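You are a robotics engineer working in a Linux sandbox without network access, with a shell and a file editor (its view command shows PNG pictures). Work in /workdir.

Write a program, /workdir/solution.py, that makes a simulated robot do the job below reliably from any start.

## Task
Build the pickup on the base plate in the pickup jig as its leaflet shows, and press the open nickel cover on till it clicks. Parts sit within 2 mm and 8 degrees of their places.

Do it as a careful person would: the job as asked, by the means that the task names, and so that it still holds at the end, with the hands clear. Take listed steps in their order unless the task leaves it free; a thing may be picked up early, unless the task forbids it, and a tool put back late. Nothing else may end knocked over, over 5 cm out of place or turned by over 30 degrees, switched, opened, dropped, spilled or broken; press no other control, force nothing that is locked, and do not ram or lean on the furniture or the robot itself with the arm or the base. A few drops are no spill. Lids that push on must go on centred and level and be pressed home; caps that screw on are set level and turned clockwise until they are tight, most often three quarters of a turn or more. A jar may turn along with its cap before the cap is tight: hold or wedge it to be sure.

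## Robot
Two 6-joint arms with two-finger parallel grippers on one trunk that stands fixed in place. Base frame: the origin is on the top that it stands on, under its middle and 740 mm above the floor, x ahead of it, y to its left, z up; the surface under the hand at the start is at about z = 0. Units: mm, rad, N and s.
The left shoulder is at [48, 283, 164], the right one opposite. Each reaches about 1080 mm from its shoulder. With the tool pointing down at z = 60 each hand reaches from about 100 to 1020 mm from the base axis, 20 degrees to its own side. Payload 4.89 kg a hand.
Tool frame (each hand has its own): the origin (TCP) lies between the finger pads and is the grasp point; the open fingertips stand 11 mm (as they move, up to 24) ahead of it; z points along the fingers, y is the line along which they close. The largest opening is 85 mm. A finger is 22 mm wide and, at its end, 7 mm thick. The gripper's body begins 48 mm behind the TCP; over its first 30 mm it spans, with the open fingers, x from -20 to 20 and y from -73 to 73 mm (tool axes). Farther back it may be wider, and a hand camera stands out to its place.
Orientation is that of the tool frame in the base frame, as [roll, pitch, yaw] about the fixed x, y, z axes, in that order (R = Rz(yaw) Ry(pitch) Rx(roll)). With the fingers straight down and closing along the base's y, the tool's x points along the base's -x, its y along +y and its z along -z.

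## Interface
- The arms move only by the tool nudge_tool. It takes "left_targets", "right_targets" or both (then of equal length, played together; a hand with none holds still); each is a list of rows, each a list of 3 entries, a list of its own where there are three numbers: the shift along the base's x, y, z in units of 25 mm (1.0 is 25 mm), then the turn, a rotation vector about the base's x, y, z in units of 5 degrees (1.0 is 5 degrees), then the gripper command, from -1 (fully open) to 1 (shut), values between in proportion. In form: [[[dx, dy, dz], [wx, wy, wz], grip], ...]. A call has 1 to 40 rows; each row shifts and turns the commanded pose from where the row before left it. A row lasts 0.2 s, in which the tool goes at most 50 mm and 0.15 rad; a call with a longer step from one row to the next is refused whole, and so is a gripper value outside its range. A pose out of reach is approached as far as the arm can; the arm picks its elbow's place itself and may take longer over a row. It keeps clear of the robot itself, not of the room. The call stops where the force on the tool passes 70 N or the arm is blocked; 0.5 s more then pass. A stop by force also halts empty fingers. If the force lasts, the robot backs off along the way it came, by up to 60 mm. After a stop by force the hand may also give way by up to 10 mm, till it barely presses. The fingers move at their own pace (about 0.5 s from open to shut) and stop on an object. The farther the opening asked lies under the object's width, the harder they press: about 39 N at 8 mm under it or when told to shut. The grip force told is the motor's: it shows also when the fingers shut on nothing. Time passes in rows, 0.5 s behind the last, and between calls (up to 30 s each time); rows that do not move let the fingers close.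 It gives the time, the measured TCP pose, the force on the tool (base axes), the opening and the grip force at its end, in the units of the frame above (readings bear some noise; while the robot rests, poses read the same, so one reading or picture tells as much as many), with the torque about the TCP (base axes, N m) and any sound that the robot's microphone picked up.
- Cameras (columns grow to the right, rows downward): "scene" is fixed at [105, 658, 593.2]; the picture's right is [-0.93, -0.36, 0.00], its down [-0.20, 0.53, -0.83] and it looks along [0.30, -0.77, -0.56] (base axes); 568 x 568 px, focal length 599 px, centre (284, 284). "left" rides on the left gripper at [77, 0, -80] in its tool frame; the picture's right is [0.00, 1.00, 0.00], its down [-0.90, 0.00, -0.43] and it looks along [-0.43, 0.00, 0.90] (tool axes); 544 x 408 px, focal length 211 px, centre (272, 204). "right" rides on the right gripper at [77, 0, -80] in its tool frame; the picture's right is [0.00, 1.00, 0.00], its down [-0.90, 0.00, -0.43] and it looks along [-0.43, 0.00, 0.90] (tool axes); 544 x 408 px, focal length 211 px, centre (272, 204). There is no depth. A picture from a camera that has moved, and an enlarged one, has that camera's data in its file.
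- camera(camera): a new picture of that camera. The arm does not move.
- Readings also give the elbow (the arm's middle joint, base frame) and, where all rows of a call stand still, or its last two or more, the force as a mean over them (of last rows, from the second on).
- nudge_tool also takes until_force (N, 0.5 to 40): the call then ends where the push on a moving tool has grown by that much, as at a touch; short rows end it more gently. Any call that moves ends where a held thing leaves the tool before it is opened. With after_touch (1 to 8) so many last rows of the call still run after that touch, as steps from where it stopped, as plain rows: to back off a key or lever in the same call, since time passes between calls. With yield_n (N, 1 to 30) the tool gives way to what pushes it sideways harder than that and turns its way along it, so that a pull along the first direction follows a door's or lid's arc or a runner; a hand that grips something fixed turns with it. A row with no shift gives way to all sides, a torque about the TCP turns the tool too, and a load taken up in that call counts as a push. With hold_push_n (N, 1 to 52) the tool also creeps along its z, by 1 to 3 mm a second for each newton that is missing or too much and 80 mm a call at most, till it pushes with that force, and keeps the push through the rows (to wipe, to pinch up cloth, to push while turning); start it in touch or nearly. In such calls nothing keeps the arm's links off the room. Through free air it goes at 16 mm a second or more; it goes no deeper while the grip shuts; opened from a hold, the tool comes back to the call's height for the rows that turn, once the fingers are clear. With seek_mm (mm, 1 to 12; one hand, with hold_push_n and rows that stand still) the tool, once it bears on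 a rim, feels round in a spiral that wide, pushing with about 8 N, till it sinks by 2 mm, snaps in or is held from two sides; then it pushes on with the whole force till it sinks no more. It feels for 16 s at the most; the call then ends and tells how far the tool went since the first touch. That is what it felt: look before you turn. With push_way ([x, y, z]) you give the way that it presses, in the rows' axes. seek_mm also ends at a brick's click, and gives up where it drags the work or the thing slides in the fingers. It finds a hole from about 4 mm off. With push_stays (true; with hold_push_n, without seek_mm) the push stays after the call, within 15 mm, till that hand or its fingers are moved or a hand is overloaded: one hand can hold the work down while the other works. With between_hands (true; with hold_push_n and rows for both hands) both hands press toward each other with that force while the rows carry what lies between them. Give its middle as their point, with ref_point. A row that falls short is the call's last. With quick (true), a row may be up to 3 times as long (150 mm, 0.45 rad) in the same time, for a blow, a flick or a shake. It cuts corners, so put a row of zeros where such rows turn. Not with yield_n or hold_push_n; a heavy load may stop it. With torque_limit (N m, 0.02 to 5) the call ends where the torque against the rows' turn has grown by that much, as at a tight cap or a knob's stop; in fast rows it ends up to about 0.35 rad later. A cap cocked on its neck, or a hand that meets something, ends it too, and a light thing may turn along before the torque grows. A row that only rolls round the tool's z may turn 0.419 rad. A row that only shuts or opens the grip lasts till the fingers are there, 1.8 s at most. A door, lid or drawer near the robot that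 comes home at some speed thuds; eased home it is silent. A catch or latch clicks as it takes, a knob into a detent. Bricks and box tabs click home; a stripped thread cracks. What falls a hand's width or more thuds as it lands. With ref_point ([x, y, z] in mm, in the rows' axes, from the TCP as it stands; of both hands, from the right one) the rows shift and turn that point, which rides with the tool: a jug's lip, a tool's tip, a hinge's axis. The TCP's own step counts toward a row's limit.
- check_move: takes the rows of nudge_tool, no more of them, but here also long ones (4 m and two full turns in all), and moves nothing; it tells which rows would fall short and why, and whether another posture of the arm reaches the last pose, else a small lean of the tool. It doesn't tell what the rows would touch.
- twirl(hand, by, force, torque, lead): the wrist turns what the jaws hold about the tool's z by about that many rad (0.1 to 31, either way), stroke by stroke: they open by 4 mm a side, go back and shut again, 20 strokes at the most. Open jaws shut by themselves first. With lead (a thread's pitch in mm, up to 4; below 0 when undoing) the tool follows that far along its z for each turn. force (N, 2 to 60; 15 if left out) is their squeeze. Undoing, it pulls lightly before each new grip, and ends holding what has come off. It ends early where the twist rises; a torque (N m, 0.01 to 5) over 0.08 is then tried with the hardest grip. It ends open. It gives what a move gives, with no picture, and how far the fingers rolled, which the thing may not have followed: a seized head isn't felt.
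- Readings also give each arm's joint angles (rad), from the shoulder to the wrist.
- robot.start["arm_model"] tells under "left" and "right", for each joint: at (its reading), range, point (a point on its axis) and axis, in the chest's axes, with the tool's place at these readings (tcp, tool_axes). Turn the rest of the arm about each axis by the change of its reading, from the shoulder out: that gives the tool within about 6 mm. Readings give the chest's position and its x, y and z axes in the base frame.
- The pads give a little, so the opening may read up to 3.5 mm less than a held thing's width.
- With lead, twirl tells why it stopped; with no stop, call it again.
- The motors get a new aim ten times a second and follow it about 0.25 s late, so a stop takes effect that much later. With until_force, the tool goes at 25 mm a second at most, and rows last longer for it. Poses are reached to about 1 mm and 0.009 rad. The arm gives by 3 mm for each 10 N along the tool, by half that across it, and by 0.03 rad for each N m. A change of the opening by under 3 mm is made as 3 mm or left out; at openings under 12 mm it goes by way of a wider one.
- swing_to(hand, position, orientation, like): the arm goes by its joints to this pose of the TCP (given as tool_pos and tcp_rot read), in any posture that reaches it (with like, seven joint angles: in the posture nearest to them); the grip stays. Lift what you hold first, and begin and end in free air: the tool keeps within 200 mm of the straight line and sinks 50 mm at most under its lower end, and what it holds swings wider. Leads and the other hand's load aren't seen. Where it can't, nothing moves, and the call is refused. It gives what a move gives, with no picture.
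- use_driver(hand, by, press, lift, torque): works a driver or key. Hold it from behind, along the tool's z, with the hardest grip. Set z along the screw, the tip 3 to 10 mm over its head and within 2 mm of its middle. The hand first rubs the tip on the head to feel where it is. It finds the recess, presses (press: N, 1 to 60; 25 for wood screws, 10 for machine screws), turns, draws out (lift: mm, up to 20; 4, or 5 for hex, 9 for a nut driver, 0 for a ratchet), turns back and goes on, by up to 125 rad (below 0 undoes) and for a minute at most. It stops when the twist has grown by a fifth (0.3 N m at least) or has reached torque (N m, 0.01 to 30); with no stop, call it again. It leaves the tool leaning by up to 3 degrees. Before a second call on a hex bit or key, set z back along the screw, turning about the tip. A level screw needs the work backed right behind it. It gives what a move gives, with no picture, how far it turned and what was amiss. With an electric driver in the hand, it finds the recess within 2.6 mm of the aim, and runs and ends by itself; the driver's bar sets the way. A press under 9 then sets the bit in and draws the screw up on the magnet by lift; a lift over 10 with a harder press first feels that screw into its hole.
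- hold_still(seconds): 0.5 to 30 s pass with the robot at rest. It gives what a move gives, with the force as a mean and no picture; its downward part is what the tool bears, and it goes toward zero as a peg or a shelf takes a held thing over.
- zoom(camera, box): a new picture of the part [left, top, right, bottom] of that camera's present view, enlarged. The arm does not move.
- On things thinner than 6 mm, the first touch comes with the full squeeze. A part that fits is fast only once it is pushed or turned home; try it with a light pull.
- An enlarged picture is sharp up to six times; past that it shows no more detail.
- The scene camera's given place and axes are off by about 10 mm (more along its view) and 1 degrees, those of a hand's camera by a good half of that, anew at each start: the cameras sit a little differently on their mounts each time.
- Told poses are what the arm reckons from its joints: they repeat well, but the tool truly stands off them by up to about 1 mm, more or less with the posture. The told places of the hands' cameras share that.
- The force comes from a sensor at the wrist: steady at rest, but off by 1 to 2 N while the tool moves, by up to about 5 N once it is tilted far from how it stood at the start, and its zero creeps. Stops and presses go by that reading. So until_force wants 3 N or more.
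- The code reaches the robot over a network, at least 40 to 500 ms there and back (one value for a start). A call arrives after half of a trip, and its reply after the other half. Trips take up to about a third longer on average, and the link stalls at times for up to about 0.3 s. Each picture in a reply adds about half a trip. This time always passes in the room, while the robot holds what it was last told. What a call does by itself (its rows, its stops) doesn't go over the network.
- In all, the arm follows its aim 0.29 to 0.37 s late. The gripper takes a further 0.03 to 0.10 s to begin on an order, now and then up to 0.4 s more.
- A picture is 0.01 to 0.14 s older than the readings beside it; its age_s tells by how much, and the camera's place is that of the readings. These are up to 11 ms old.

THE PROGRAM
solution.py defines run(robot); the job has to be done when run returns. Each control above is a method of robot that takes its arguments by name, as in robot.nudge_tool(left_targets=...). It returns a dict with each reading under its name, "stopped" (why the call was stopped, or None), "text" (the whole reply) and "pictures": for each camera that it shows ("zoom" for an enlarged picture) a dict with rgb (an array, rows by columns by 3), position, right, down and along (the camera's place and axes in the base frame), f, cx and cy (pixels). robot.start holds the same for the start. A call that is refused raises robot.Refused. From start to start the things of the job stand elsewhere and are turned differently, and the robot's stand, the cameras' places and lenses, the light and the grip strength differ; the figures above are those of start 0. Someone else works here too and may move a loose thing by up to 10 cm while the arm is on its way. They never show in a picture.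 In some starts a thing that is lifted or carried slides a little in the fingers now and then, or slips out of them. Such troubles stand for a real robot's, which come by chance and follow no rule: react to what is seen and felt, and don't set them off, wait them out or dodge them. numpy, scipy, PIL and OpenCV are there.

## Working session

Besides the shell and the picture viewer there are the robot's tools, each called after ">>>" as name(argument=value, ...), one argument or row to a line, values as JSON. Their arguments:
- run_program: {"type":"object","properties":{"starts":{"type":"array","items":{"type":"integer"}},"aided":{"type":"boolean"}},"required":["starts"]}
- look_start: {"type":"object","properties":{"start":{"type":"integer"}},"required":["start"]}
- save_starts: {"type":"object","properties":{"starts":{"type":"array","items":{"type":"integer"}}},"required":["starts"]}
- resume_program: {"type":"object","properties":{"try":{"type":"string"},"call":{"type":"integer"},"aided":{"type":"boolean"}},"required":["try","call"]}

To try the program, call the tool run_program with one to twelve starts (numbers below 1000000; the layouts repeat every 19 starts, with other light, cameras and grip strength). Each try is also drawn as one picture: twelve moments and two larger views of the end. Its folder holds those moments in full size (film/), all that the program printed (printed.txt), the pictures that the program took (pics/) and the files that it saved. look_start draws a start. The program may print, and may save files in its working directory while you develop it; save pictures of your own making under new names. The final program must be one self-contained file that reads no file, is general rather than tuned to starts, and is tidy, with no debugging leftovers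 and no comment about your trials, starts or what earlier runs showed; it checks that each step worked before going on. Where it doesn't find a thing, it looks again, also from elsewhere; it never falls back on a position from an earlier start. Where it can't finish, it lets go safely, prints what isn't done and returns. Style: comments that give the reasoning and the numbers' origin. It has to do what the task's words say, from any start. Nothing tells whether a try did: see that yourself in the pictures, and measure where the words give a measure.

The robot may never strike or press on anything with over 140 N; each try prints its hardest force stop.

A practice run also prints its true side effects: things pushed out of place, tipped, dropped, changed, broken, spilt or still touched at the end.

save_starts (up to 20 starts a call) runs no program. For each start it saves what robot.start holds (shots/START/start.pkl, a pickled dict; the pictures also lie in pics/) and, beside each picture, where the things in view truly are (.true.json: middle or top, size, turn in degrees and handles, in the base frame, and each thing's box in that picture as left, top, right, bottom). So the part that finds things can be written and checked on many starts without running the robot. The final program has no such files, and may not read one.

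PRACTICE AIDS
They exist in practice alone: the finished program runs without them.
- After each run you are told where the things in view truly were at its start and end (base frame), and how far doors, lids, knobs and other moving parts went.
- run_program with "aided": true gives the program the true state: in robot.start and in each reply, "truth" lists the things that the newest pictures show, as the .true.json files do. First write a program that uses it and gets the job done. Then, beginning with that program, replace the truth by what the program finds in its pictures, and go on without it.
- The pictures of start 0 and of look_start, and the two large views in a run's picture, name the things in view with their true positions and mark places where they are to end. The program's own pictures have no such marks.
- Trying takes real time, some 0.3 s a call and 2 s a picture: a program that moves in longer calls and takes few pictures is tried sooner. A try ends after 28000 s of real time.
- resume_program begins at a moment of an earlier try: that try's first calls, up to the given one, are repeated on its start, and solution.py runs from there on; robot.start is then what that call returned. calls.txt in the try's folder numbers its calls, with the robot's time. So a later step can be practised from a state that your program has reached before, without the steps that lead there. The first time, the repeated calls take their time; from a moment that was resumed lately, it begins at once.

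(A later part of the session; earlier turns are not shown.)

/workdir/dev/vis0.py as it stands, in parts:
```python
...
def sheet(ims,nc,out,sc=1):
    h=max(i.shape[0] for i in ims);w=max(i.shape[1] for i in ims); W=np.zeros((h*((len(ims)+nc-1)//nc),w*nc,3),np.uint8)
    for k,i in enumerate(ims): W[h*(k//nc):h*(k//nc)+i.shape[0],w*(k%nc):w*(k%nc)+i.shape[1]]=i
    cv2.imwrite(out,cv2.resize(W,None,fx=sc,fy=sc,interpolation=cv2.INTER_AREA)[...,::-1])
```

View /workdir/pics/a.png

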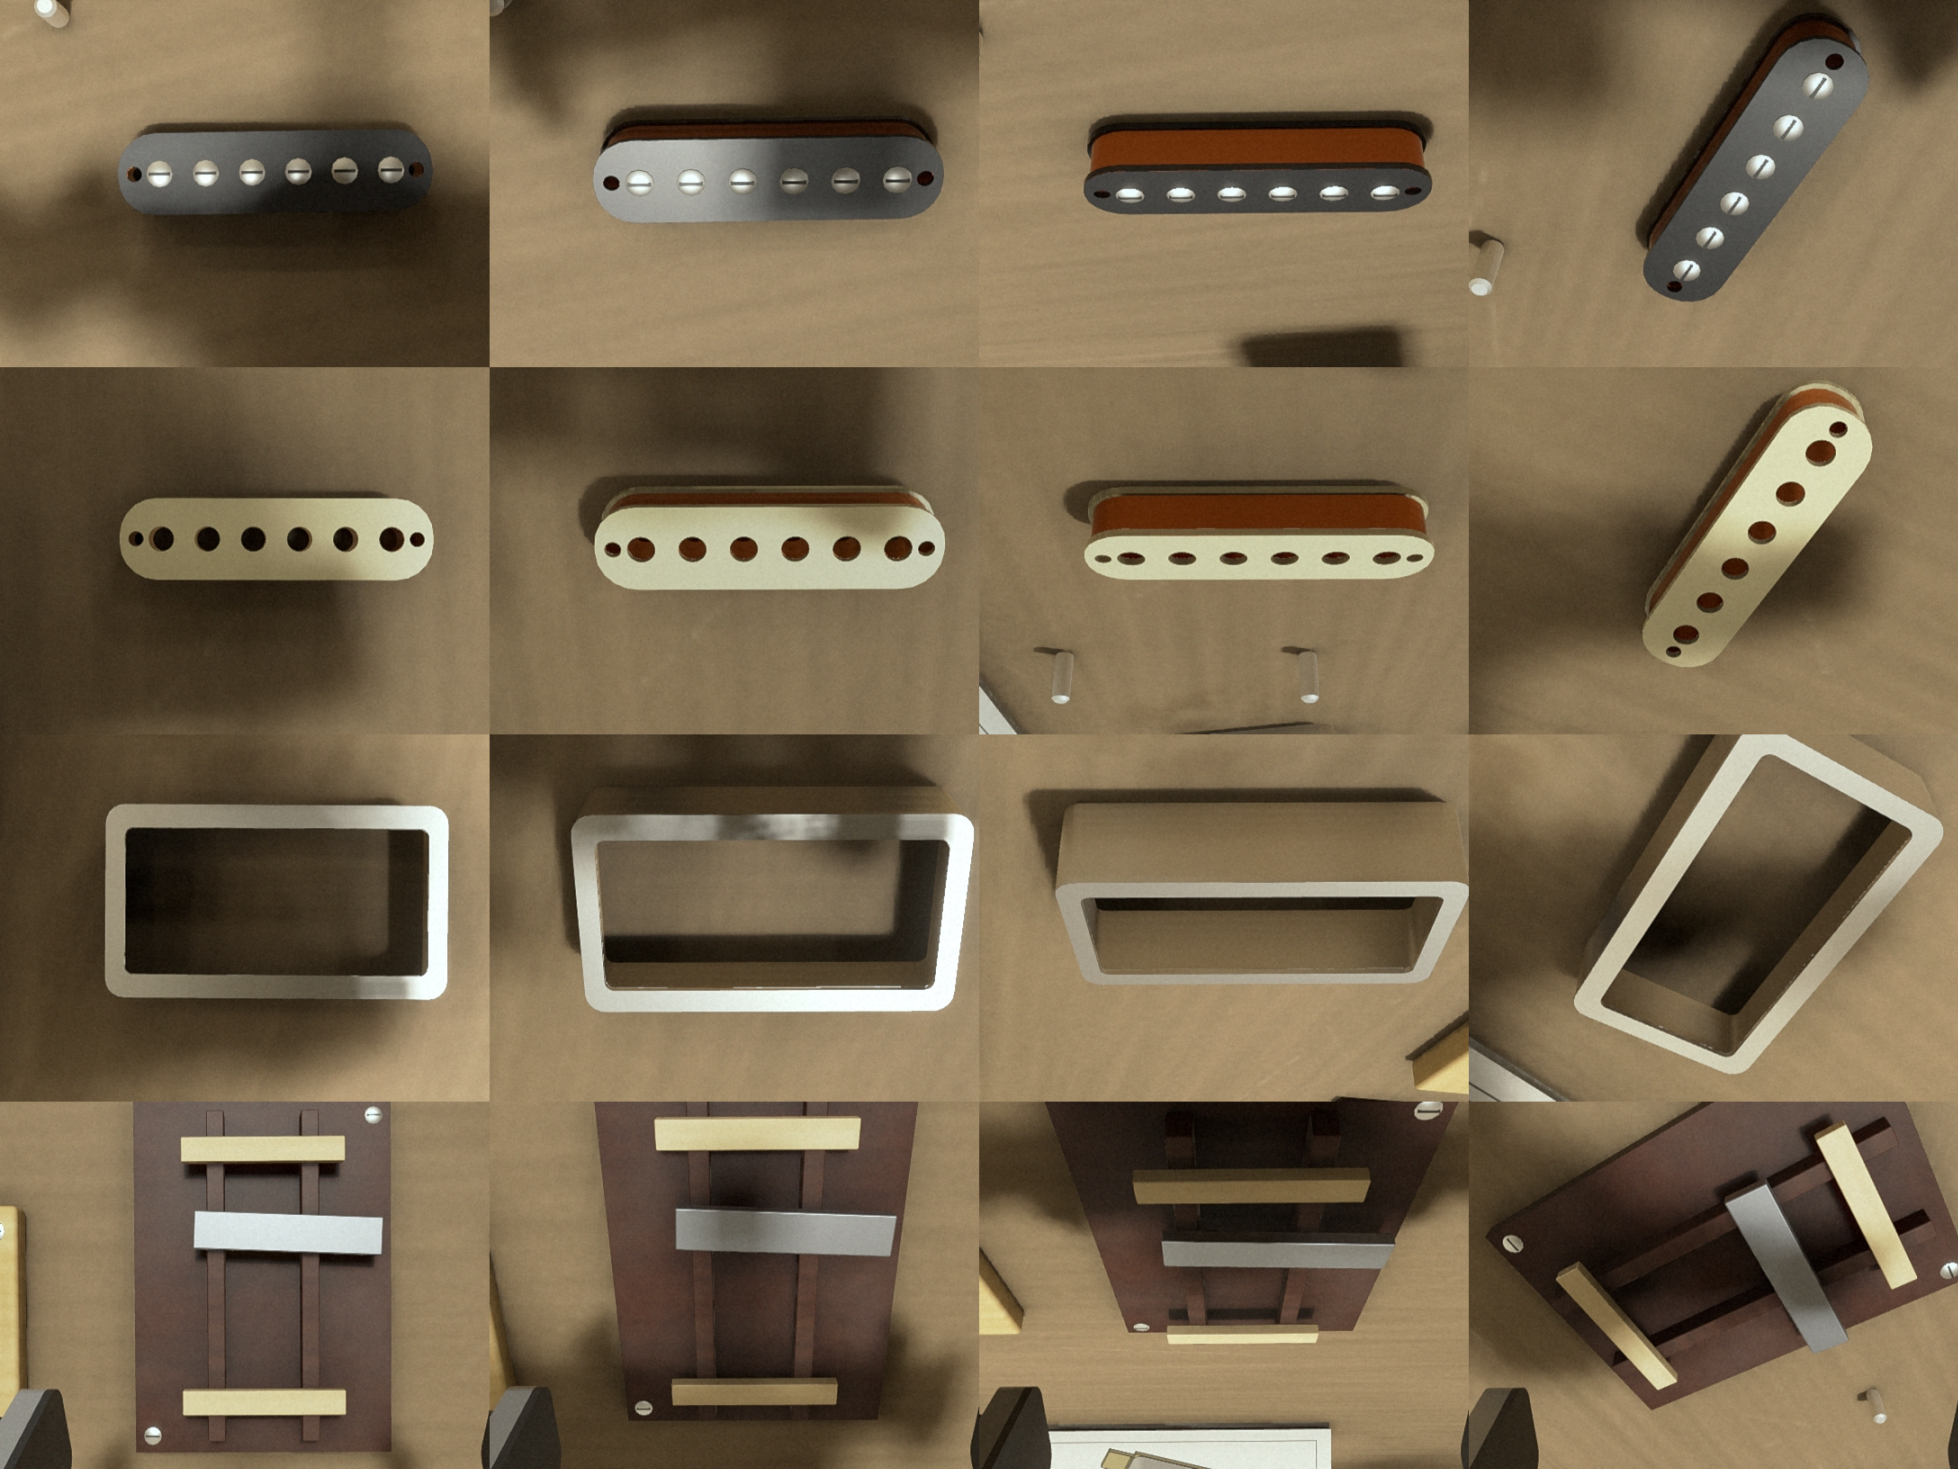

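```bash
cd /workdir; ls runs/011_start0 | head -30; head -8 runs/011_start0/calls.txt | cut -c1-300; ls runs/011_start0/pics | head; cat runs/011_start0/pics/$(ls runs/011_start0/pics | grep json | sed -n 5p); ls runs/002_start10/pics | head -20; cat shots/3/pics/000_scene.true.json | head -c 900; python - <<'E'
import pickle
for s in range(19):
    st=pickle.load(open(f'shots/{s}/start.pkl','rb'))
    print(s,[round(st['pictures'][c]['f'],1) for c in ('scene','left','right')],[st['pictures'][c]['rgb'].shape for c in ('scene','left')], st['left_joint angles'][0], st['arm_model']['left'] if s==0 else '')
E
```

```text
calls.txt
film
film.png
fit001_plate.png
fit002_magnet.png
fit003_magnet.png
fit004_magnet.png
fit005_spacer.png
fit006_spacer.png
fit007_spacer.png
fit008_spacer.png
fit009_spacer.png
fit010_spacer.png
fit011_coil.png
fit012_coil.png
fit013_coil.png
fit014_coil.png
fit015_coil.png
fit016_coil.png
fit017_coil.png
fit018_slug.png
fit019_slug.png
fit020_slug.png
fit021_slug.png
fit022_slug.png
fit023_slug.png
fit024_slug.png
fit025_slug.png
fit026_slug.png
fit027_slug.png
1 2.6 s nudge_tool
2 4.6 s nudge_tool
3 4.9 s zoom
4 6.4 s nudge_tool
5 9.7 s nudge_tool
6 11.0 s nudge_tool
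7 11.2 s zoom
8 12.5 s nudge_tool
000_left.json
000_left.png
000_right.json
000_right.png
000_scene.json
000_scene.png
003_zoom.json
003_zoom.png
008_zoom.json
008_zoom.png
{"position": [302.4, 82.2, 147.9], "right": [-0.9994, 0.0335, -0.0013], "down": [0.0298, 0.9032, 0.4281], "along": [0.0156, 0.4279, -0.9037], "f": 827.5, "cx": 233.8, "cy": 141.7, "age_s": 0.017}000_left.json
000_left.png
000_right.json
000_right.png
000_scene.json
000_scene.png
001_zoom.json
001_zoom.png
002_zoom.json
002_zoom.png
003_zoom.json
003_zoom.png
004_zoom.json
004_zoom.png
005_zoom.json
005_zoom.png
006_zoom.json
006_zoom.png
007_zoom.json
007_zoom.png
{"time_s": 0.0, "things": [{"name": "bar magnet", "centre": [279.0, 205.0, 16.0], "size": [62.0, 12.0, 4.0], "yaw": -90.0, "tilt": 0, "foot_top_z": [14.0, 18.0], "box": [187, 288, 216, 309]}, {"name": "maple spacer", "centre": [228.0, 200.0, 16.0], "size": [54.0, 8.0, 4.0], "yaw": -90.0, "tilt": 0, "foot_top_z": [14.0, 18.0], "box": [176, 312, 201, 329]}, {"name": "maple spacer", "centre": [312.0, 200.0, 16.0], "size": [54.0, 8.0, 4.0], "yaw": -90.0, "tilt": 0, "foot_top_z": [14.0, 18.0], "box": [200, 278, 225, 294]}, {"name": "cream slug coil", "centre": [426.0, 158.0, 6.0], "size": [68.0, 18.0, 11.0], "yaw": 102.0, "tilt": 0, "foot_top_z": [0.0, 11.0], "box": [244, 245, 276, 263]}, {"name": "black screw coil", "centre": [146.0, 123.0, 6.0], "size": [68.0, 18.0, 11.0], "yaw": -80.0, "tilt": 0, "foot_top_z": [0.0, 11.0], "box": [181, 367, 216, 387]}, {"name": "pole slug", "centre": [371.0 [599.3, 211.3, 211.3] [(568, 568, 3), (408, 544, 3)] 0.091 {'at': [0.09058, -0.07959, 0.0, 1.67307, 1.59244, 1.57394, 0.08849], 'range': [[-2.96706, 2.96706], [-1.65806, 1.95477], [0.0, 0.0], [0.03491, 2.86234], [-1.15192, 4.76475], [-2.96706, 2.96706], [-3.05433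, 3.05433]], 'point': [[60.0, 420.0, 0.0], [47.5, 282.6, 0.0], [47.5, 282.6, 0.0], [25.7, 416.1, 423.7], [416.0, 380.6, 414.8], [404.5, 254.1, 414.8], [504.0, 245.4, 314.7]], 'axis': [[0.0, 0.0, -1.0], [0.0905, 0.9959, 0.0], [0.0, 0.0, 0.0], [0.0905, 0.9959, 0.0], [-0.0905, -0.9959, 0.0], [0.9959, -0.0905, -0.0011], [0.0008, -0.0032, 1.0]], 'slides': [False, False, False, False, False, False, False], 'tcp': [503.9, 245.9, 172.7], 'tool_axes': [[-1.0, 0.0022, 0.0008], [0.0022, 1.0, 0.0032], [-0.0008, 0.0032, -1.0]]}
1 [634.4, 211.3, 211.3] [(568, 568, 3), (408, 544, 3)] -1.546 
2 [625.8, 211.3, 211.3] [(568, 568, 3), (408, 544, 3)] 0.113 
3 [529.3, 211.3, 211.3] [(568, 568, 3), (408, 544, 3)] -0.143 
4 [531.3, 211.3, 211.3] [(568, 568, 3), (408, 544, 3)] 0.227 
5 [780.3, 211.3, 211.3] [(568, 568, 3), (408, 544, 3)] 0.297 
6 [599.8, 211.3, 211.3] [(568, 568, 3), (408, 544, 3)] -0.019 
7 [656.1, 211.3, 211.3] [(568, 568, 3), (408, 544, 3)] 0.178 
8 [780.3, 211.3, 211.3] [(568, 568, 3), (408, 544, 3)] 0.211 
9 [401.4, 211.3, 211.3] [(568, 568, 3), (408, 544, 3)] -0.284 
10 [543.1, 211.3, 211.3] [(568, 568, 3), (408, 544, 3)] 0.052 
11 [592.8, 211.3, 211.3] [(568, 568, 3), (408, 544, 3)] -0.03 
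12 [522.2, 211.3, 211.3] [(568, 568, 3), (408, 544, 3)] -0.122 
13 [742.7, 211.3, 211.3] [(568, 568, 3), (408, 544, 3)] 0.14 
14 [513.9, 211.3, 211.3] [(568, 568, 3), (408, 544, 3)] 0.391 
15 [780.3, 211.3, 211.3] [(568, 568, 3), (408, 544, 3)] 0.038 
16 [558.9, 211.3, 211.3] [(568, 568, 3), (408, 544, 3)] -0.279 
17 [603.8, 211.3, 211.3] [(568, 568, 3), (408, 544, 3)] 0.03 
18 [516.6, 211.3, 211.3] [(568, 568, 3), (408, 544, 3)] 0.284 
```

```bash
cd /workdir
cat > dev/core.py <<'E'
import cv2
import numpy as np
from scipy.spatial.transform import Rotation

DOWN = np.diag([-1.0, 1.0, -1.0])
UP = np.array([0.0, 0.0, 1.0])
CAMERA_AT = np.array([77.0, 0.0, -80.0])
CAMERA_AXES = np.array([[0, -0.9023, -0.431], [1, 0, 0], [0, -0.431, 0.9023]])


def turn(vector):
    return Rotation.from_rotvec(vector).as_matrix()


def turn_vector(matrix):
    return Rotation.from_matrix(matrix).as_rotvec()


def about_z(degrees):
    return turn(UP * np.radians(degrees))


def tool_axes(yaw, pitch=0.0, roll=0.0):
    return about_z(yaw) @ DOWN @ turn(np.radians([roll, -pitch, 0]))


def yaw_of(axes):
    return np.degrees(np.arctan2(-axes[0, 1], axes[1, 1]))


def wrap(degrees, period=360.0):
    return (degrees + period / 2) % period - period / 2


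def fingertip(opening):
    return 24.2 - 57 + np.sqrt(57 ** 2 - (opening / 2 - 5.5) ** 2)


class View:
    def __init__(self, picture, mount=np.zeros(6)):
        self.rgb = np.asarray(picture["rgb"])
        self.f = picture["f"]
        self.centre = np.array([picture["cx"], picture["cy"]]) - 0.5
        u, _, vt = np.linalg.svd(np.array([picture[k] for k in ("right", "down", "along")], float).T)
        self.told = np.array(picture["position"], float), u @ vt
        self.image = cv2.GaussianBlur(np.sqrt(self.rgb.astype(np.float32) + 8), (0, 0), 0.7)
        self.set_mount(mount)

    def set_mount(self, mount):
        eye, axes = self.told
        self.eye, self.axes = eye + axes @ mount[:3], axes @ turn(mount[3:6])

    def project(self, points):
        q = (points - self.eye) @ self.axes
        return q[..., :2] / np.maximum(q[..., 2:], 1.0) * self.f + self.centre


class Hand:
    def __init__(self, robot, side):
        self.robot, self.side = robot, side
        self.base = np.array(robot.start["arm_model"][side]["point"][0][:2], float)
        self.lens = robot.start["pictures"][side]
        self.mount = np.zeros(6)
        self.grip = -1.0
        self.read(robot.start)
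        self.aim, self.aim_axes = self.pos, self.axes

    def read(self, reply):
        self.pos = np.array(reply[self.side + "_tool_pos"], float)
        self.axes = Rotation.from_euler("xyz", reply[self.side + "_tcp_rot"]).as_matrix()
        self.force = np.array(reply[self.side + "_wrist_force"], float)
        self.width = reply[self.side + "_gripper_width"]
        self.squeeze = reply[self.side + "_gripper_force"]
        self.stopped = reply.get("stopped")
        self.heard = reply.get("heard") or ""

    def heading(self, pos):
        d = pos[:2] - self.base
        offset = np.arcsin(min(1.0, 133 / np.linalg.norm(d)))
        return np.degrees(np.arctan2(d[1], d[0]) + (offset if self.side == "left" else -offset))

    def rows_to(self, start, start_axes, end, end_axes, step):
        def unwound(pos, axes):
            return self.heading(pos) + wrap(yaw_of(axes) - self.heading(pos))
        spin = unwound(end, end_axes) - unwound(start, start_axes)
        lean = turn_vector(end_axes @ (about_z(spin) @ start_axes).T)
        angle = np.hypot(np.radians(spin), np.linalg.norm(lean))
        n = int(np.ceil(max(1, np.linalg.norm(end - start) / step, angle / 0.135)))
        path = [turn(lean * k / n) @ about_z(spin * k / n) for k in range(n + 1)]
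        return [[((end - start) / n / 25).tolist(), (np.degrees(turn_vector(b @ a.T)) / 5).tolist(), self.grip]
                for a, b in zip(path, path[1:])]

    def play(self, rows, **options):
        for k in range(0, len(rows), 40):
            self.read(self.robot.nudge_tool(**{self.side + "_targets": rows[k:k + 40]}, **options))
            if self.stopped:
                break

    def move(self, pos, axes=None, step=35.0, **options):
        pos = np.array(pos, float)
        axes = self.aim_axes if axes is None else axes
        self.play(self.rows_to(self.aim, self.aim_axes, pos, axes, step) + [[[0, 0, 0], [0, 0, 0], self.grip]], **options)
        self.aim = self.pos + 0.8 * np.clip(pos - self.pos, -0.55, 0.55)
        self.aim_axes = turn(0.8 * np.clip(turn_vector(axes @ self.axes.T), -0.005, 0.005)) @ self.axes
        return not self.stopped and np.linalg.norm(pos - self.pos) < 3

    def reaches(self, pos, axes):
        rows = self.rows_to(self.aim, self.aim_axes, np.array(pos, float), axes, 60.0)
        return "fall short" not in self.robot.check_move(**{self.side + "_targets": rows})["text"]

    def open_to(self, width):
        self.grip = float(np.clip(1 - width / 42.5, -1, 1))
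        self.play([[[0, 0, 0], [0, 0, 0], self.grip]])

    def picture(self):
        return View(self.robot.camera(camera=self.side)["pictures"][self.side], self.mount)

    def look(self, point, span):
        axes = self.axes @ CAMERA_AXES
        eye = self.pos + self.axes @ CAMERA_AT + axes @ self.mount[:3]
        q = (axes @ turn(self.mount[3:])).T @ (np.asarray(point) - eye)
        size = np.array(self.lens["rgb"].shape[1::-1], float)
        half = size * np.clip(span * self.lens["f"] / q[2] / size[0], 1 / 6, 1) / 2
        middle = np.clip(q[:2] / q[2] * self.lens["f"] + size / 2, half, size - half)
        reply = self.robot.zoom(camera=self.side, box=[*(middle - half), *(middle + half)])
        self.last = reply
        return View(reply["pictures"]["zoom"], self.mount)
E
cat > dev/collect.py <<'E'


import pickle
def run(robot):
    log=[]; truth={}
    def note(r):
        for t in r.get('truth') or []:
            truth[(t['name'],tuple(np.round(np.array(t['centre'])/3)))]=t
    note(robot.start)
    H={s:Hand(robot,s) for s in ('left','right')}
    def keep(tag,h,r,key='zoom'):
        note(r); log.append(dict(tag=tag,pic=r['pictures'][key],pos=h.pos,axes=h.axes,side=h.side,truth=r.get('truth'),w=h.width))
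    def look(tag,h,p,span): h.look(p,span); keep(tag,h,h.last)
    try:
        for s,h in H.items():
            if not h.move([330,h.pos[1],340]): print('park',s,h.pos,h.stopped)
        for s,h in H.items(): keep('wide',h,robot.camera(camera=s),s)
        sp=[t['centre'] for t in truth.values() if t['name']=='maple spacer']
        J=np.array([334 if max(c[0] for c in sp)>335 else 284, round((np.mean([c[1] for c in sp])-150)/50)*50, 26.])
        print('J',J)
        side='left' if J[1]>25 else 'right'; h=H[side]; o=H['left' if side=='right' else 'right']; sg=1 if side=='left' else -1
        if not o.move([330,-sg*520,380]): print('park2',o.pos,o.stopped)
        def go(p,R):
            if not h.move(p,R): print('short',np.round(p),np.round(h.pos),round(yaw_of(R)),h.stopped)
        go([J[0]+77,J[1],180],tool_axes(0)); look('jig',h,J,300)
        a0=h.heading(J); print('heading',a0)
        for yaw,pitch,roll,dx,dy,dz in ((0,0,0,0,0,55),(0,0,0,70,0,55),(0,0,0,0,0,130),(0,-25,0,0,0,60),(0,0,22,20,0,60),(0,0,-22,20,0,60),(-90,0,0,20,0,55),(90,0,0,20,0,55),(-sg*180,0,0,20,0,55)):
            R=tool_axes(yaw,pitch,roll)
            if abs(wrap(yaw-a0))>160: continue
            p=J+about_z(yaw)@[dx,dy,0]-R[:,2]*dz
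            go(p,R); look('cal',h,J,110)
        go([J[0],J[1],180],tool_axes(0))
        for i,x in enumerate((J[0]+115,J[0]-35,J[0]-185)):
            for y in (-230,0,230)[::1-2*(i%2)]:
                go([x+77,J[1]+y,180],tool_axes(0)); look('survey',h,[x,J[1]+y,0],345)
        go([J[0],J[1],180],tool_axes(0))
        seen=[]
        for t in list(truth.values()):
            n=t['name']; c=np.array(t['centre'])
            if n not in ('pole slug','black screw coil','cream slug coil','open nickel cover','bar magnet','maple spacer'): continue
            if any(np.linalg.norm(c-q)<6 for q in seen): continue
            seen.append(c)
            yaw=0 if n=='pole slug' else wrap(t['yaw']+(0 if n=='bar magnet' else 90),180)
            top=c+[0,0,t['size'][2]/2]
            go([*h.aim[:2],100],h.aim_axes); go([c[0],c[1],100],tool_axes(yaw)); look('hover '+n,h,top,120 if n!='pole slug' else 60)
            go(top+[0,0,32],tool_axes(yaw)); look('near '+n,h,c,100 if n!='pole slug' else 40)
        go([*h.aim[:2],150],h.aim_axes)
    finally:
        pickle.dump(dict(log=log,truth=list(truth.values()),start=robot.start['pictures'],J=J),open('log.pkl','wb')); print(' '*2500)
E
cat dev/core.py dev/collect.py > solution.py
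```

```text
(no output)
```

>>> run_program(
  starts=[1,9],
  aided=true,
)

```text
start 1: the program ran to its end; ended at 131 s after 106 calls; force stops 0; side effects: none; picture: runs/012_start1/film.png
truly, at the start (base frame, mm): bar magnet middle [329.0, 648.0, 16.0], turned -97.0 degrees; maple spacer middle [278.0, 650.0, 16.0], turned -90.0 degrees; maple spacer middle [362.0, 650.0, 16.0], turned -90.0 degrees; cream slug coil middle [296.0, 742.0, 6.0], turned -109.0 degrees; black screw coil middle [236.0, 492.0, 6.0], turned 24.0 degrees; open nickel cover middle [401.0, 746.0, 9.0], turned -169.0 degrees; brass thumb screw middle [320.0, 53.0, 62.0], turned -90.0 degrees; cover plate middle [320.0, -20.0, 66.0], turned -90.0 degrees; resonator leaflet middle [629.0, -100.0, 133.0], turned -90.0 degrees; tuner nut middle [250.0, 918.0, 3.0], turned -90.0 degrees; tuner nut middle [250.0, 968.0, 3.0], turned -90.0 degrees; tuner nut middle [250.0, 868.0, 3.0], turned -90.0 degrees; brass thumb screw middle [320.0, -93.0, 62.0], turned -90.0 degrees; ukulele tuner middle [319.0, 918.0, 21.0], turned -90.0 degrees; ukulele tuner middle [319.0, 968.0, 21.0], turned -90.0 degrees; ukulele tuner middle [319.0, 868.0, 21.0], turned -90.0 degrees
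truly, at the end (base frame, mm): bar magnet middle [329.0, 648.0, 16.0], turned -97.0 degrees; maple spacer middle [278.0, 650.0, 16.0], turned -90.0 degrees; maple spacer middle [362.0, 650.0, 16.0], turned -90.0 degrees; cream slug coil middle [296.0, 742.0, 6.0], turned -109.0 degrees; black screw coil middle [236.0, 492.0, 6.0], turned 24.0 degrees; pole slug middle [233.0, 301.0, 7.0], turned 82.0 degrees; open nickel cover middle [401.0, 746.0, 9.0], turned -169.0 degrees; pickup base plate middle [341.0, 487.0, 24.0], turned -90.0 degrees; tuner nut middle [250.0, 818.0, 3.0], turned -90.0 degrees; ukulele tuner middle [319.0, 818.0, 21.0], turned -90.0 degrees; polish bottle middle [375.0, -535.0, 41.0], turned -90.0 degrees; oil vial middle [310.0, -545.0, 30.0], turned -90.0 degrees; tuner nut middle [250.0, 868.0, 3.0], turned -90.0 degrees; pickup leaflet middle [621.0, 516.0, 133.0], turned -89.0 degrees; brass tuner washer middle [400.0, 840.0, 15.0], turned -90.0 degrees; ukulele tuner middle [319.0, 868.0, 21.0], turned -90.0 degrees

start 9: the program ran to its end; ended at 157 s after 106 calls; force stops 0; side effects: none; picture: runs/012_start9/film.png
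truly, at the start (base frame, mm): bar magnet middle [270.0, 200.0, 16.0], turned -90.0 degrees; maple spacer middle [228.0, 200.0, 16.0], turned -90.0 degrees; maple spacer middle [312.0, 200.0, 16.0], turned -90.0 degrees; cream slug coil middle [97.0, 78.0, 6.0], turned 132.0 degrees; black screw coil middle [392.0, 205.0, 6.0], turned 176.0 degrees; pole slug middle [433.0, -7.0, 7.0], turned -136.0 degrees; pole slug middle [370.0, 104.0, 7.0], turned 176.0 degrees; pole slug middle [449.0, 222.0, 7.0], turned -137.0 degrees; open nickel cover middle [293.0, 310.0, 9.0], turned -8.0 degrees; pickup leaflet middle [579.0, 50.0, 133.0], turned -90.0 degrees; brass tuner washer middle [350.0, 430.0, 15.0], turned -90.0 degrees; brass tuner washer middle [350.0, 390.0, 15.0], turned -90.0 degrees; tuner leaflet middle [579.0, 660.0, 133.0], turned -90.0 degrees; white bone nut middle [415.0, 525.0, 5.0], turned -90.0 degrees; brass tuner washer middle [350.0, 470.0, 15.0], turned -90.0 degrees; brass tuner washer middle [350.0, 510.0, 15.0], turned -90.0 degrees
truly, at the end (base frame, mm): bar magnet middle [270.0, 200.0, 16.0], turned -90.0 degrees; maple spacer middle [228.0, 200.0, 16.0], turned -90.0 degrees; maple spacer middle [312.0, 200.0, 16.0], turned -90.0 degrees; cream slug coil middle [97.0, 78.0, 6.0], turned 132.0 degrees; black screw coil middle [392.0, 205.0, 6.0], turned 176.0 degrees; pole slug middle [228.0, -159.0, 7.0], turned 144.0 degrees; pole slug middle [186.0, 4.0, 7.0], turned -157.0 degrees; open nickel cover middle [293.0, 310.0, 9.0], turned -8.0 degrees; cracked bridge middle [305.0, -300.0, 8.0], turned -90.0 degrees; pickup base plate middle [291.0, 37.0, 24.0], turned -90.0 degrees; brass thumb screw middle [270.0, -397.0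, 62.0], turned -90.0 degrees; brass thumb screw middle [270.0, -543.0, 62.0], turned -90.0 degrees; cover plate middle [270.0, -470.0, 66.0], turned -90.0 degrees; resonator ukulele middle [270.0, -627.0, 39.0], turned -90.0 degrees; resonator leaflet middle [579.0, -550.0, 133.0], turned -90.0 degrees; pickup leaflet middle [579.0, 50.0, 133.0], turned -90.0 degrees
```

```bash
cd /workdir; ls runs; for d in runs/01[23]*; do echo $d; grep -v '^ *$' $d/printed.txt | cut -c1-300; tail -1 $d/calls.txt; done
```

```text
002_start10
003_start0
004_start0
005_start0
006_start0
007_start0
008_start0
009_start0
010_start0
011_start0
012_start1
012_start9
runs/012_start1
J [334. 500.  26.]
heading 44.04780928677184
short [226. 500. 180.] [226. 358. 180.] 0 None
short [226. 730. 180.] [226. 358. 180.] 0 None
short [236. 492. 100.] [238. 499. 100.] -66 None
short [236. 492.  44.] [238. 497.  75.] -66 None
short [237. 496. 100.] [237. 496.  79.] -65 None
short [233. 301. 100.] [245. 516. 100.] 0 None
short [233. 301.  46.] [245. 516. 100.] 0 None
short [244. 516. 150.] [245. 516. 102.] 0 None
106 130.8 s nudge_tool
runs/012_start9
J [284.  50.  26.]
heading -40.90053476584602
short [ 176. -180.  180.] [ 224. -180.  180.] 0 None
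106 156.7 s nudge_tool
```

View /workdir/runs/012_start1/film.png

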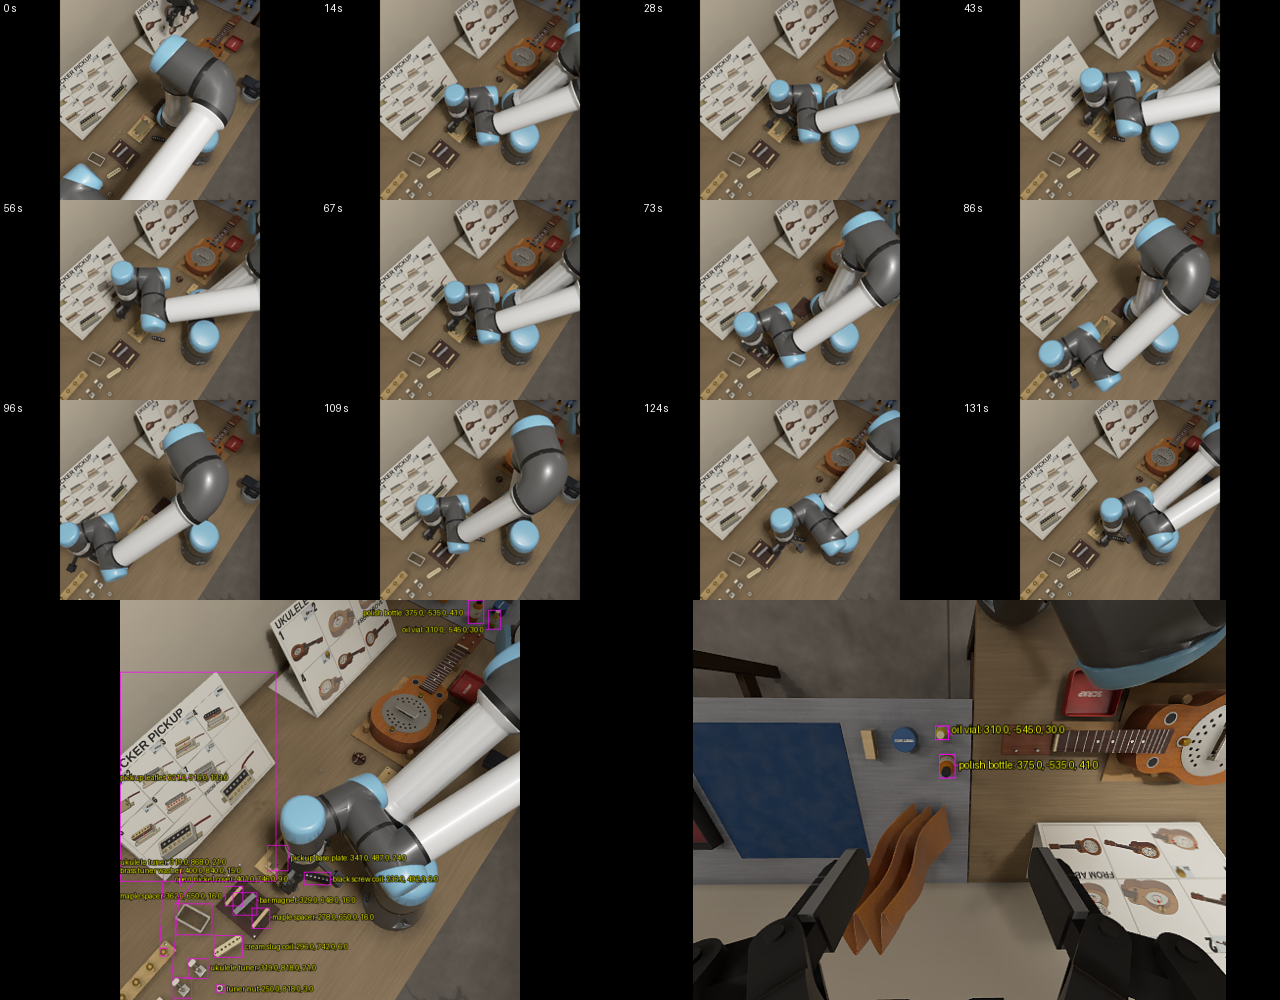

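```bash
cd /workdir; cat > /tmp/a.py <<'E'
import sys; sys.path.insert(0,'dev')
from vis0 import *
D=pickle.load(open('runs/012_start9/log.pkl','rb')); L=D['log']
print([(i,l['tag']) for i,l in enumerate(L)])
sheet([np.asarray(l['pic']['rgb']) for l in L if l['tag'] in('survey','wide','jig')],3,'pics/a.png',1)
E
python /tmp/a.py
```

```text
[(0, 'wide'), (1, 'wide'), (2, 'jig'), (3, 'cal'), (4, 'cal'), (5, 'cal'), (6, 'cal'), (7, 'cal'), (8, 'cal'), (9, 'cal'), (10, 'cal'), (11, 'cal'), (12, 'survey'), (13, 'survey'), (14, 'survey'), (15, 'survey'), (16, 'survey'), (17, 'survey'), (18, 'survey'), (19, 'survey'), (20, 'survey'), (21, 'hover bar magnet'), (22, 'near bar magnet'), (23, 'hover maple spacer'), (24, 'near maple spacer'), (25, 'hover maple spacer'), (26, 'near maple spacer'), (27, 'hover cream slug coil'), (28, 'near cream slug coil'), (29, 'hover black screw coil'), (30, 'near black screw coil'), (31, 'hover pole slug'), (32, 'near pole slug'), (33, 'hover pole slug'), (34, 'near pole slug'), (35, 'hover pole slug'), (36, 'near pole slug'), (37, 'hover open nickel cover'), (38, 'near open nickel cover'), (39, 'hover pole slug'), (40, 'near pole slug'), (41, 'hover pole slug'), (42, 'near pole slug'), (43, 'hover pole slug'), (44, 'near pole slug')]
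```

View /workdir/pics/a.png

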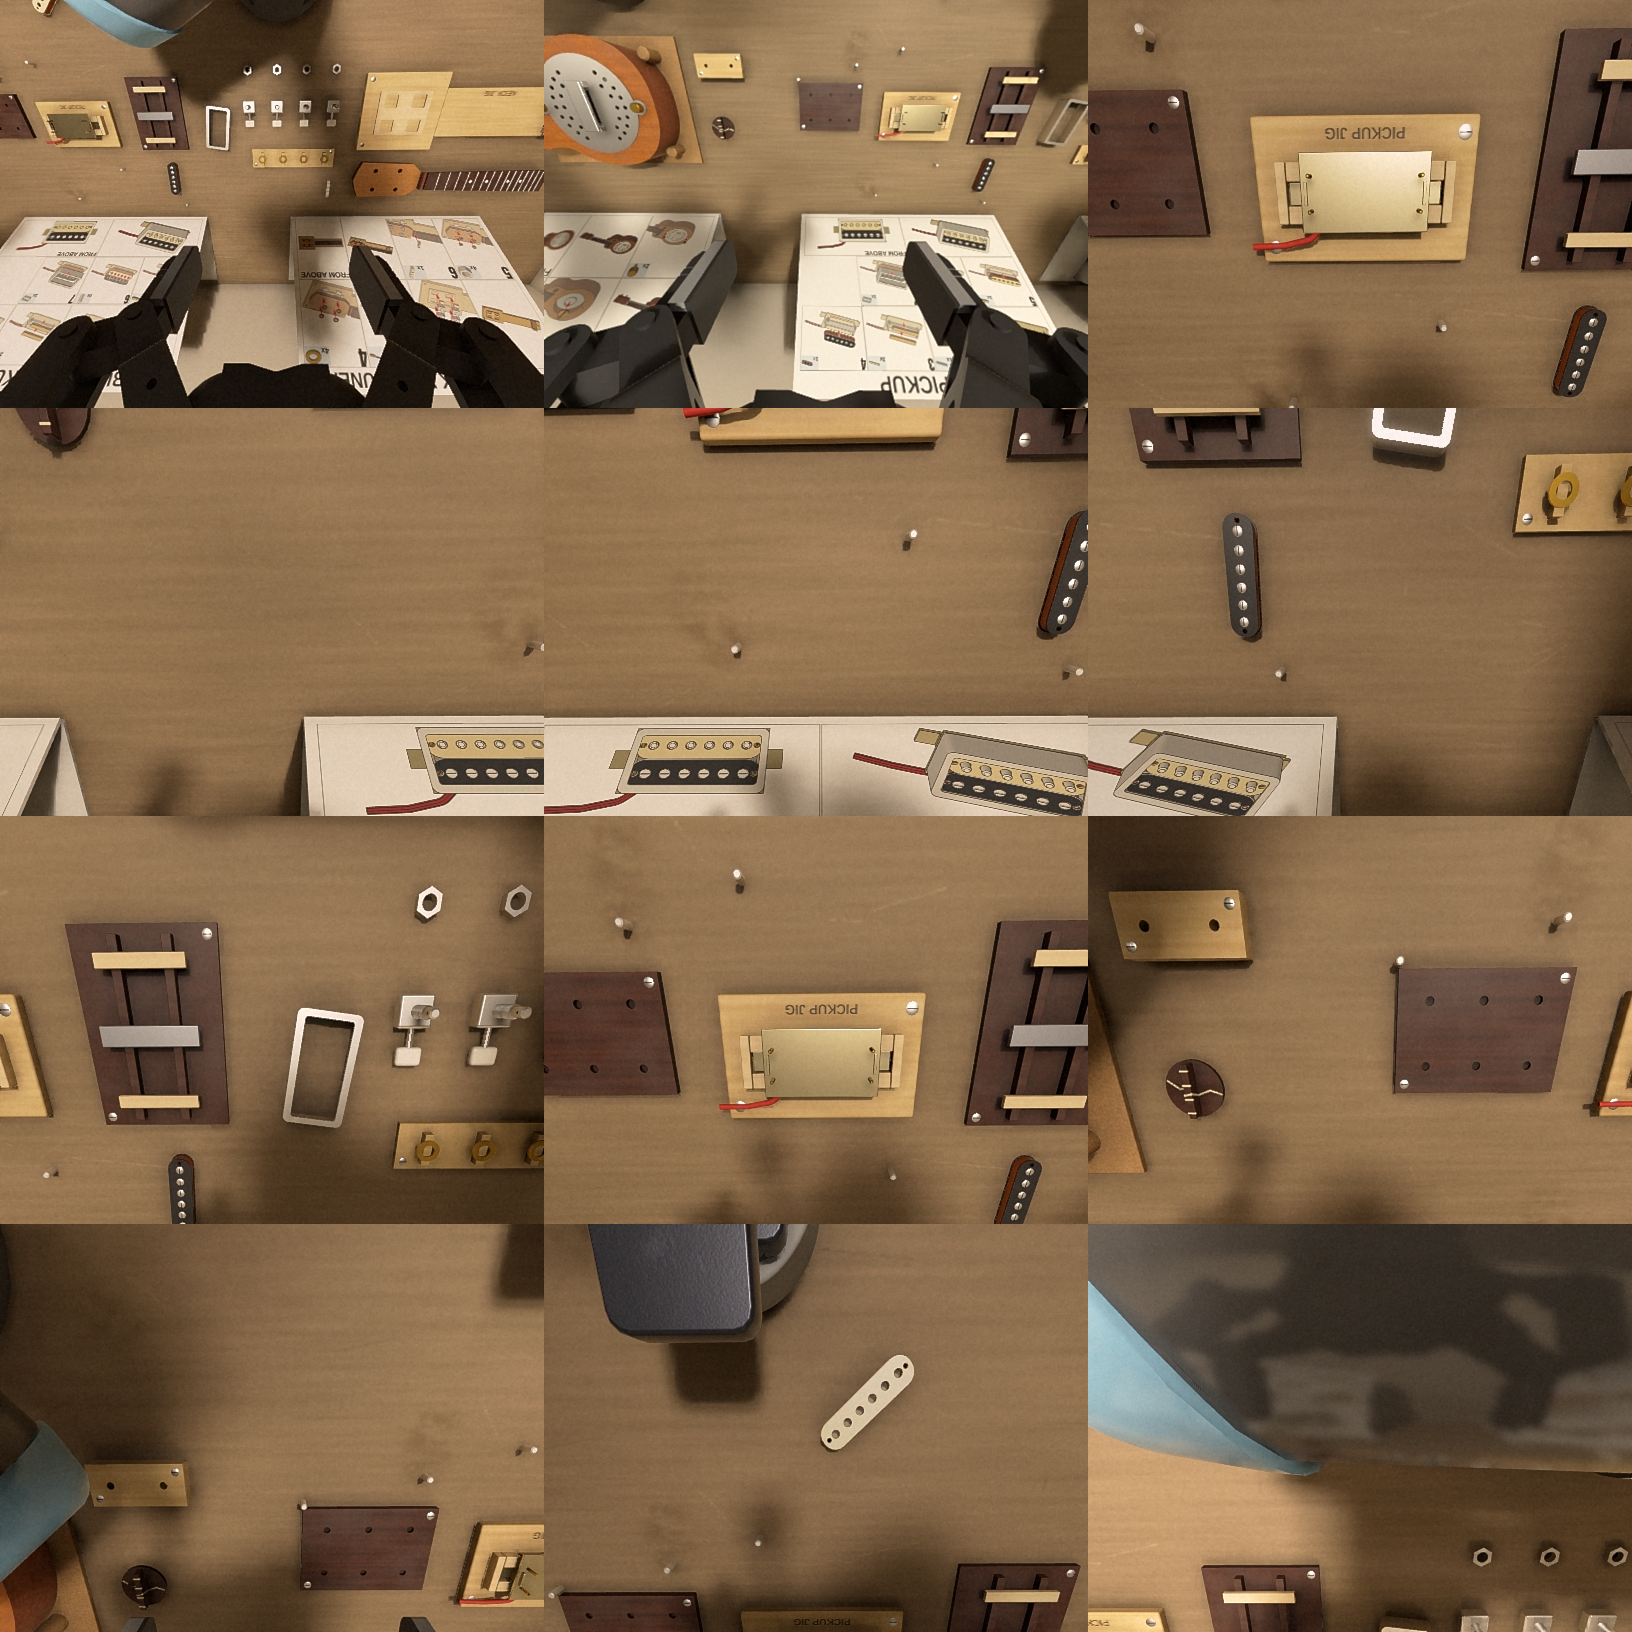

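```bash
cd /workdir; cat > /tmp/t.py <<'E'


def run(robot):
    H={s:Hand(robot,s) for s in ('left','right')}
    h,o=H['left'],H['right']
    print(o.move([193,-720,420],tool_axes(-90)),o.pos)
    h.move([400,600,300]); h.move([400,500,150])
    def chk(p,yaw):
        rows=h.rows_to(h.aim,h.aim_axes,np.array([p[0],p[1],100.]),tool_axes(yaw),60)+h.rows_to(np.array([p[0],p[1],100.]),tool_axes(yaw),np.array(p,float),tool_axes(yaw),60)
        return robot.check_move(left_targets=rows)['text']
    print(chk([236,492,18],-66)); print(chk([236,492,18],114)); print(chk([233,301,30],0)); print(chk([60,30,30],0))
    def grid():
        for yaw in (0,90,-90):
            print(yaw,''.join('x' if 'fall short' in chk([60+d*np.cos(.3),420+d*np.sin(.3),15],yaw) else '.' for d in range(150,330,15)))
    grid()
    r=robot.hold_still(seconds=.5); q=list(r['left_joint angles']); print(q)
    h.move([420,480,260],tool_axes(0)); r=robot.hold_still(seconds=.5); q=list(r['left_joint angles']); print(q)
    like=[q[0],q[1]+.3,0,q[3]-.3,q[4]+np.pi,-q[5],q[6]-np.pi*np.sign(q[6])]
    for lk in (like,):
        try:
            r=robot.swing_to(hand='left',position=[420,480,260],orientation=[np.pi,0,np.pi/2],like=lk); print(r['text'][:600])
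            h.read(r); h.aim,h.aim_axes=h.pos,h.axes
        except robot.Refused as e: print('refused',e)
    robot.camera(camera='scene')
    print(' '*2500)
E
cat dev/core.py /tmp/t.py > solution.py
```

```text
(no output)
```

>>> run_program(
  starts=[1],
  aided=true,
)

```text
start 1: the program ran to its end; ended at 23 s after 48 calls; force stops 0; side effects: none; picture: runs/013_start1/film.png
truly, at the start (base frame, mm): bar magnet middle [329.0, 648.0, 16.0], turned -97.0 degrees; maple spacer middle [278.0, 650.0, 16.0], turned -90.0 degrees; maple spacer middle [362.0, 650.0, 16.0], turned -90.0 degrees; cream slug coil middle [296.0, 742.0, 6.0], turned -109.0 degrees; black screw coil middle [236.0, 492.0, 6.0], turned 24.0 degrees; open nickel cover middle [401.0, 746.0, 9.0], turned -169.0 degrees; brass thumb screw middle [320.0, 53.0, 62.0], turned -90.0 degrees; cover plate middle [320.0, -20.0, 66.0], turned -90.0 degrees; resonator leaflet middle [629.0, -100.0, 133.0], turned -90.0 degrees; tuner nut middle [250.0, 918.0, 3.0], turned -90.0 degrees; tuner nut middle [250.0, 968.0, 3.0], turned -90.0 degrees; tuner nut middle [250.0, 868.0, 3.0], turned -90.0 degrees; brass thumb screw middle [320.0, -93.0, 62.0], turned -90.0 degrees; ukulele tuner middle [319.0, 918.0, 21.0], turned -90.0 degrees; ukulele tuner middle [319.0, 968.0, 21.0], turned -90.0 degrees; ukulele tuner middle [319.0, 868.0, 21.0], turned -90.0 degrees
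truly, at the end (base frame, mm): bar magnet middle [329.0, 648.0, 16.0], turned -97.0 degrees; maple spacer middle [278.0, 650.0, 16.0], turned -90.0 degrees; maple spacer middle [362.0, 650.0, 16.0], turned -90.0 degrees; cream slug coil middle [296.0, 742.0, 6.0], turned -109.0 degrees; black screw coil middle [236.0, 492.0, 6.0], turned 24.0 degrees; open nickel cover middle [401.0, 746.0, 9.0], turned -169.0 degrees; pickup base plate middle [341.0, 487.0, 24.0], turned -90.0 degrees; pickup leaflet middle [621.0, 516.0, 133.0], turned -89.0 degrees; cracked bridge middle [355.0, 150.0, 8.0], turned -90.0 degrees; ukulele tuner middle [319.0, 818.0, 21.0], turned -90.0 degrees; brass tuner washer middle [400.0, 840.0, 15.0], turned -90.0 degrees; oil vial middle [310.0, -545.0, 30.0], turned -90.0 degrees
```

```bash
cd /workdir; grep -v '^ *$' runs/013*/printed.txt | cut -c1-600
```

```text
True [ 194.1 -720.4  418.8]
left hand would fall short: row 9, 10, 11 (row 9: the arm would meet the robot's body; short by 11.0 mm and 0.07 rad; another posture of the arm reaches the last pose)
left hand would fall short: row 16, 17 (row 16: the arm would meet the robot's body; short by 29.0 mm and 0.0 rad; another posture of the arm reaches the last pose)
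left hand would fall short: row 5, 6, 7 (row 5: the arm would meet the robot's body; short by 36.0 mm and 0.0 rad; no clear posture reaches the last pose from here; it does with the tool turned by [0.0, 0.262, 0.0] rad about the base axes)
left hand would fall short: row 10, 11, 12 (row 10: the arm would meet the robot's body; short by 4.0 mm and 0.0 rad; no clear posture reaches the last pose from here)
0 xxxxxxxx....
90 xxxxxxxx....
-90 xxxxxxxx....
[-0.625, -0.304, 0.0, 2.342, 2.037, 1.569, -0.623]
[-0.543, -0.354, 0.0, 2.08, 1.724, 1.569, -0.541]
time: 22.9
left_tool_pos: [420.1, 480.1, 260.2]
left_tcp_rot: [-3.14, 0.004, 1.569]
left_wrist_force: [0.0, -0.1, 0.1]
left_ft_torque: [0.01, 0.0, -0.01]
left_gripper_width: 85.2
left_gripper_force: 0.0
left_joint angles: [-0.543, -0.354, 0.0, 2.079, 1.721, 1.569, -2.115]
left_elbow: [-62.1, 338.0, 563.0]
right_tool_pos: [194.3, -720.2, 418.8]
right_tcp_rot: [3.14, -0.004, 1.575]
right_wrist_force: [-0.2, -0.3, 0.1]
right_ft_torque: [0.06, -0.01, 0.0]
right_gripper_width: 85.2
right_gripper_force: 0.0
right_joint angles: [-1.571, -0.424, 0.0, 1.71, 1.283, 1.569, -0.003]
right_elbow: [67.0, -24
```

```bash
cd /workdir
cat > /tmp/a.py <<'E'
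import sys; sys.path.insert(0,'dev')
from vis0 import *
L=pickle.load(open('runs/011_start0/log.pkl','rb'))
sheet([np.asarray(L[i][1]['rgb']) for i in (2,5,8,11,15+1,18,19,20,21,33,34,43)],4,'pics/a.png',.9)
E
python /tmp/a.py
```

```text
(no output)
```

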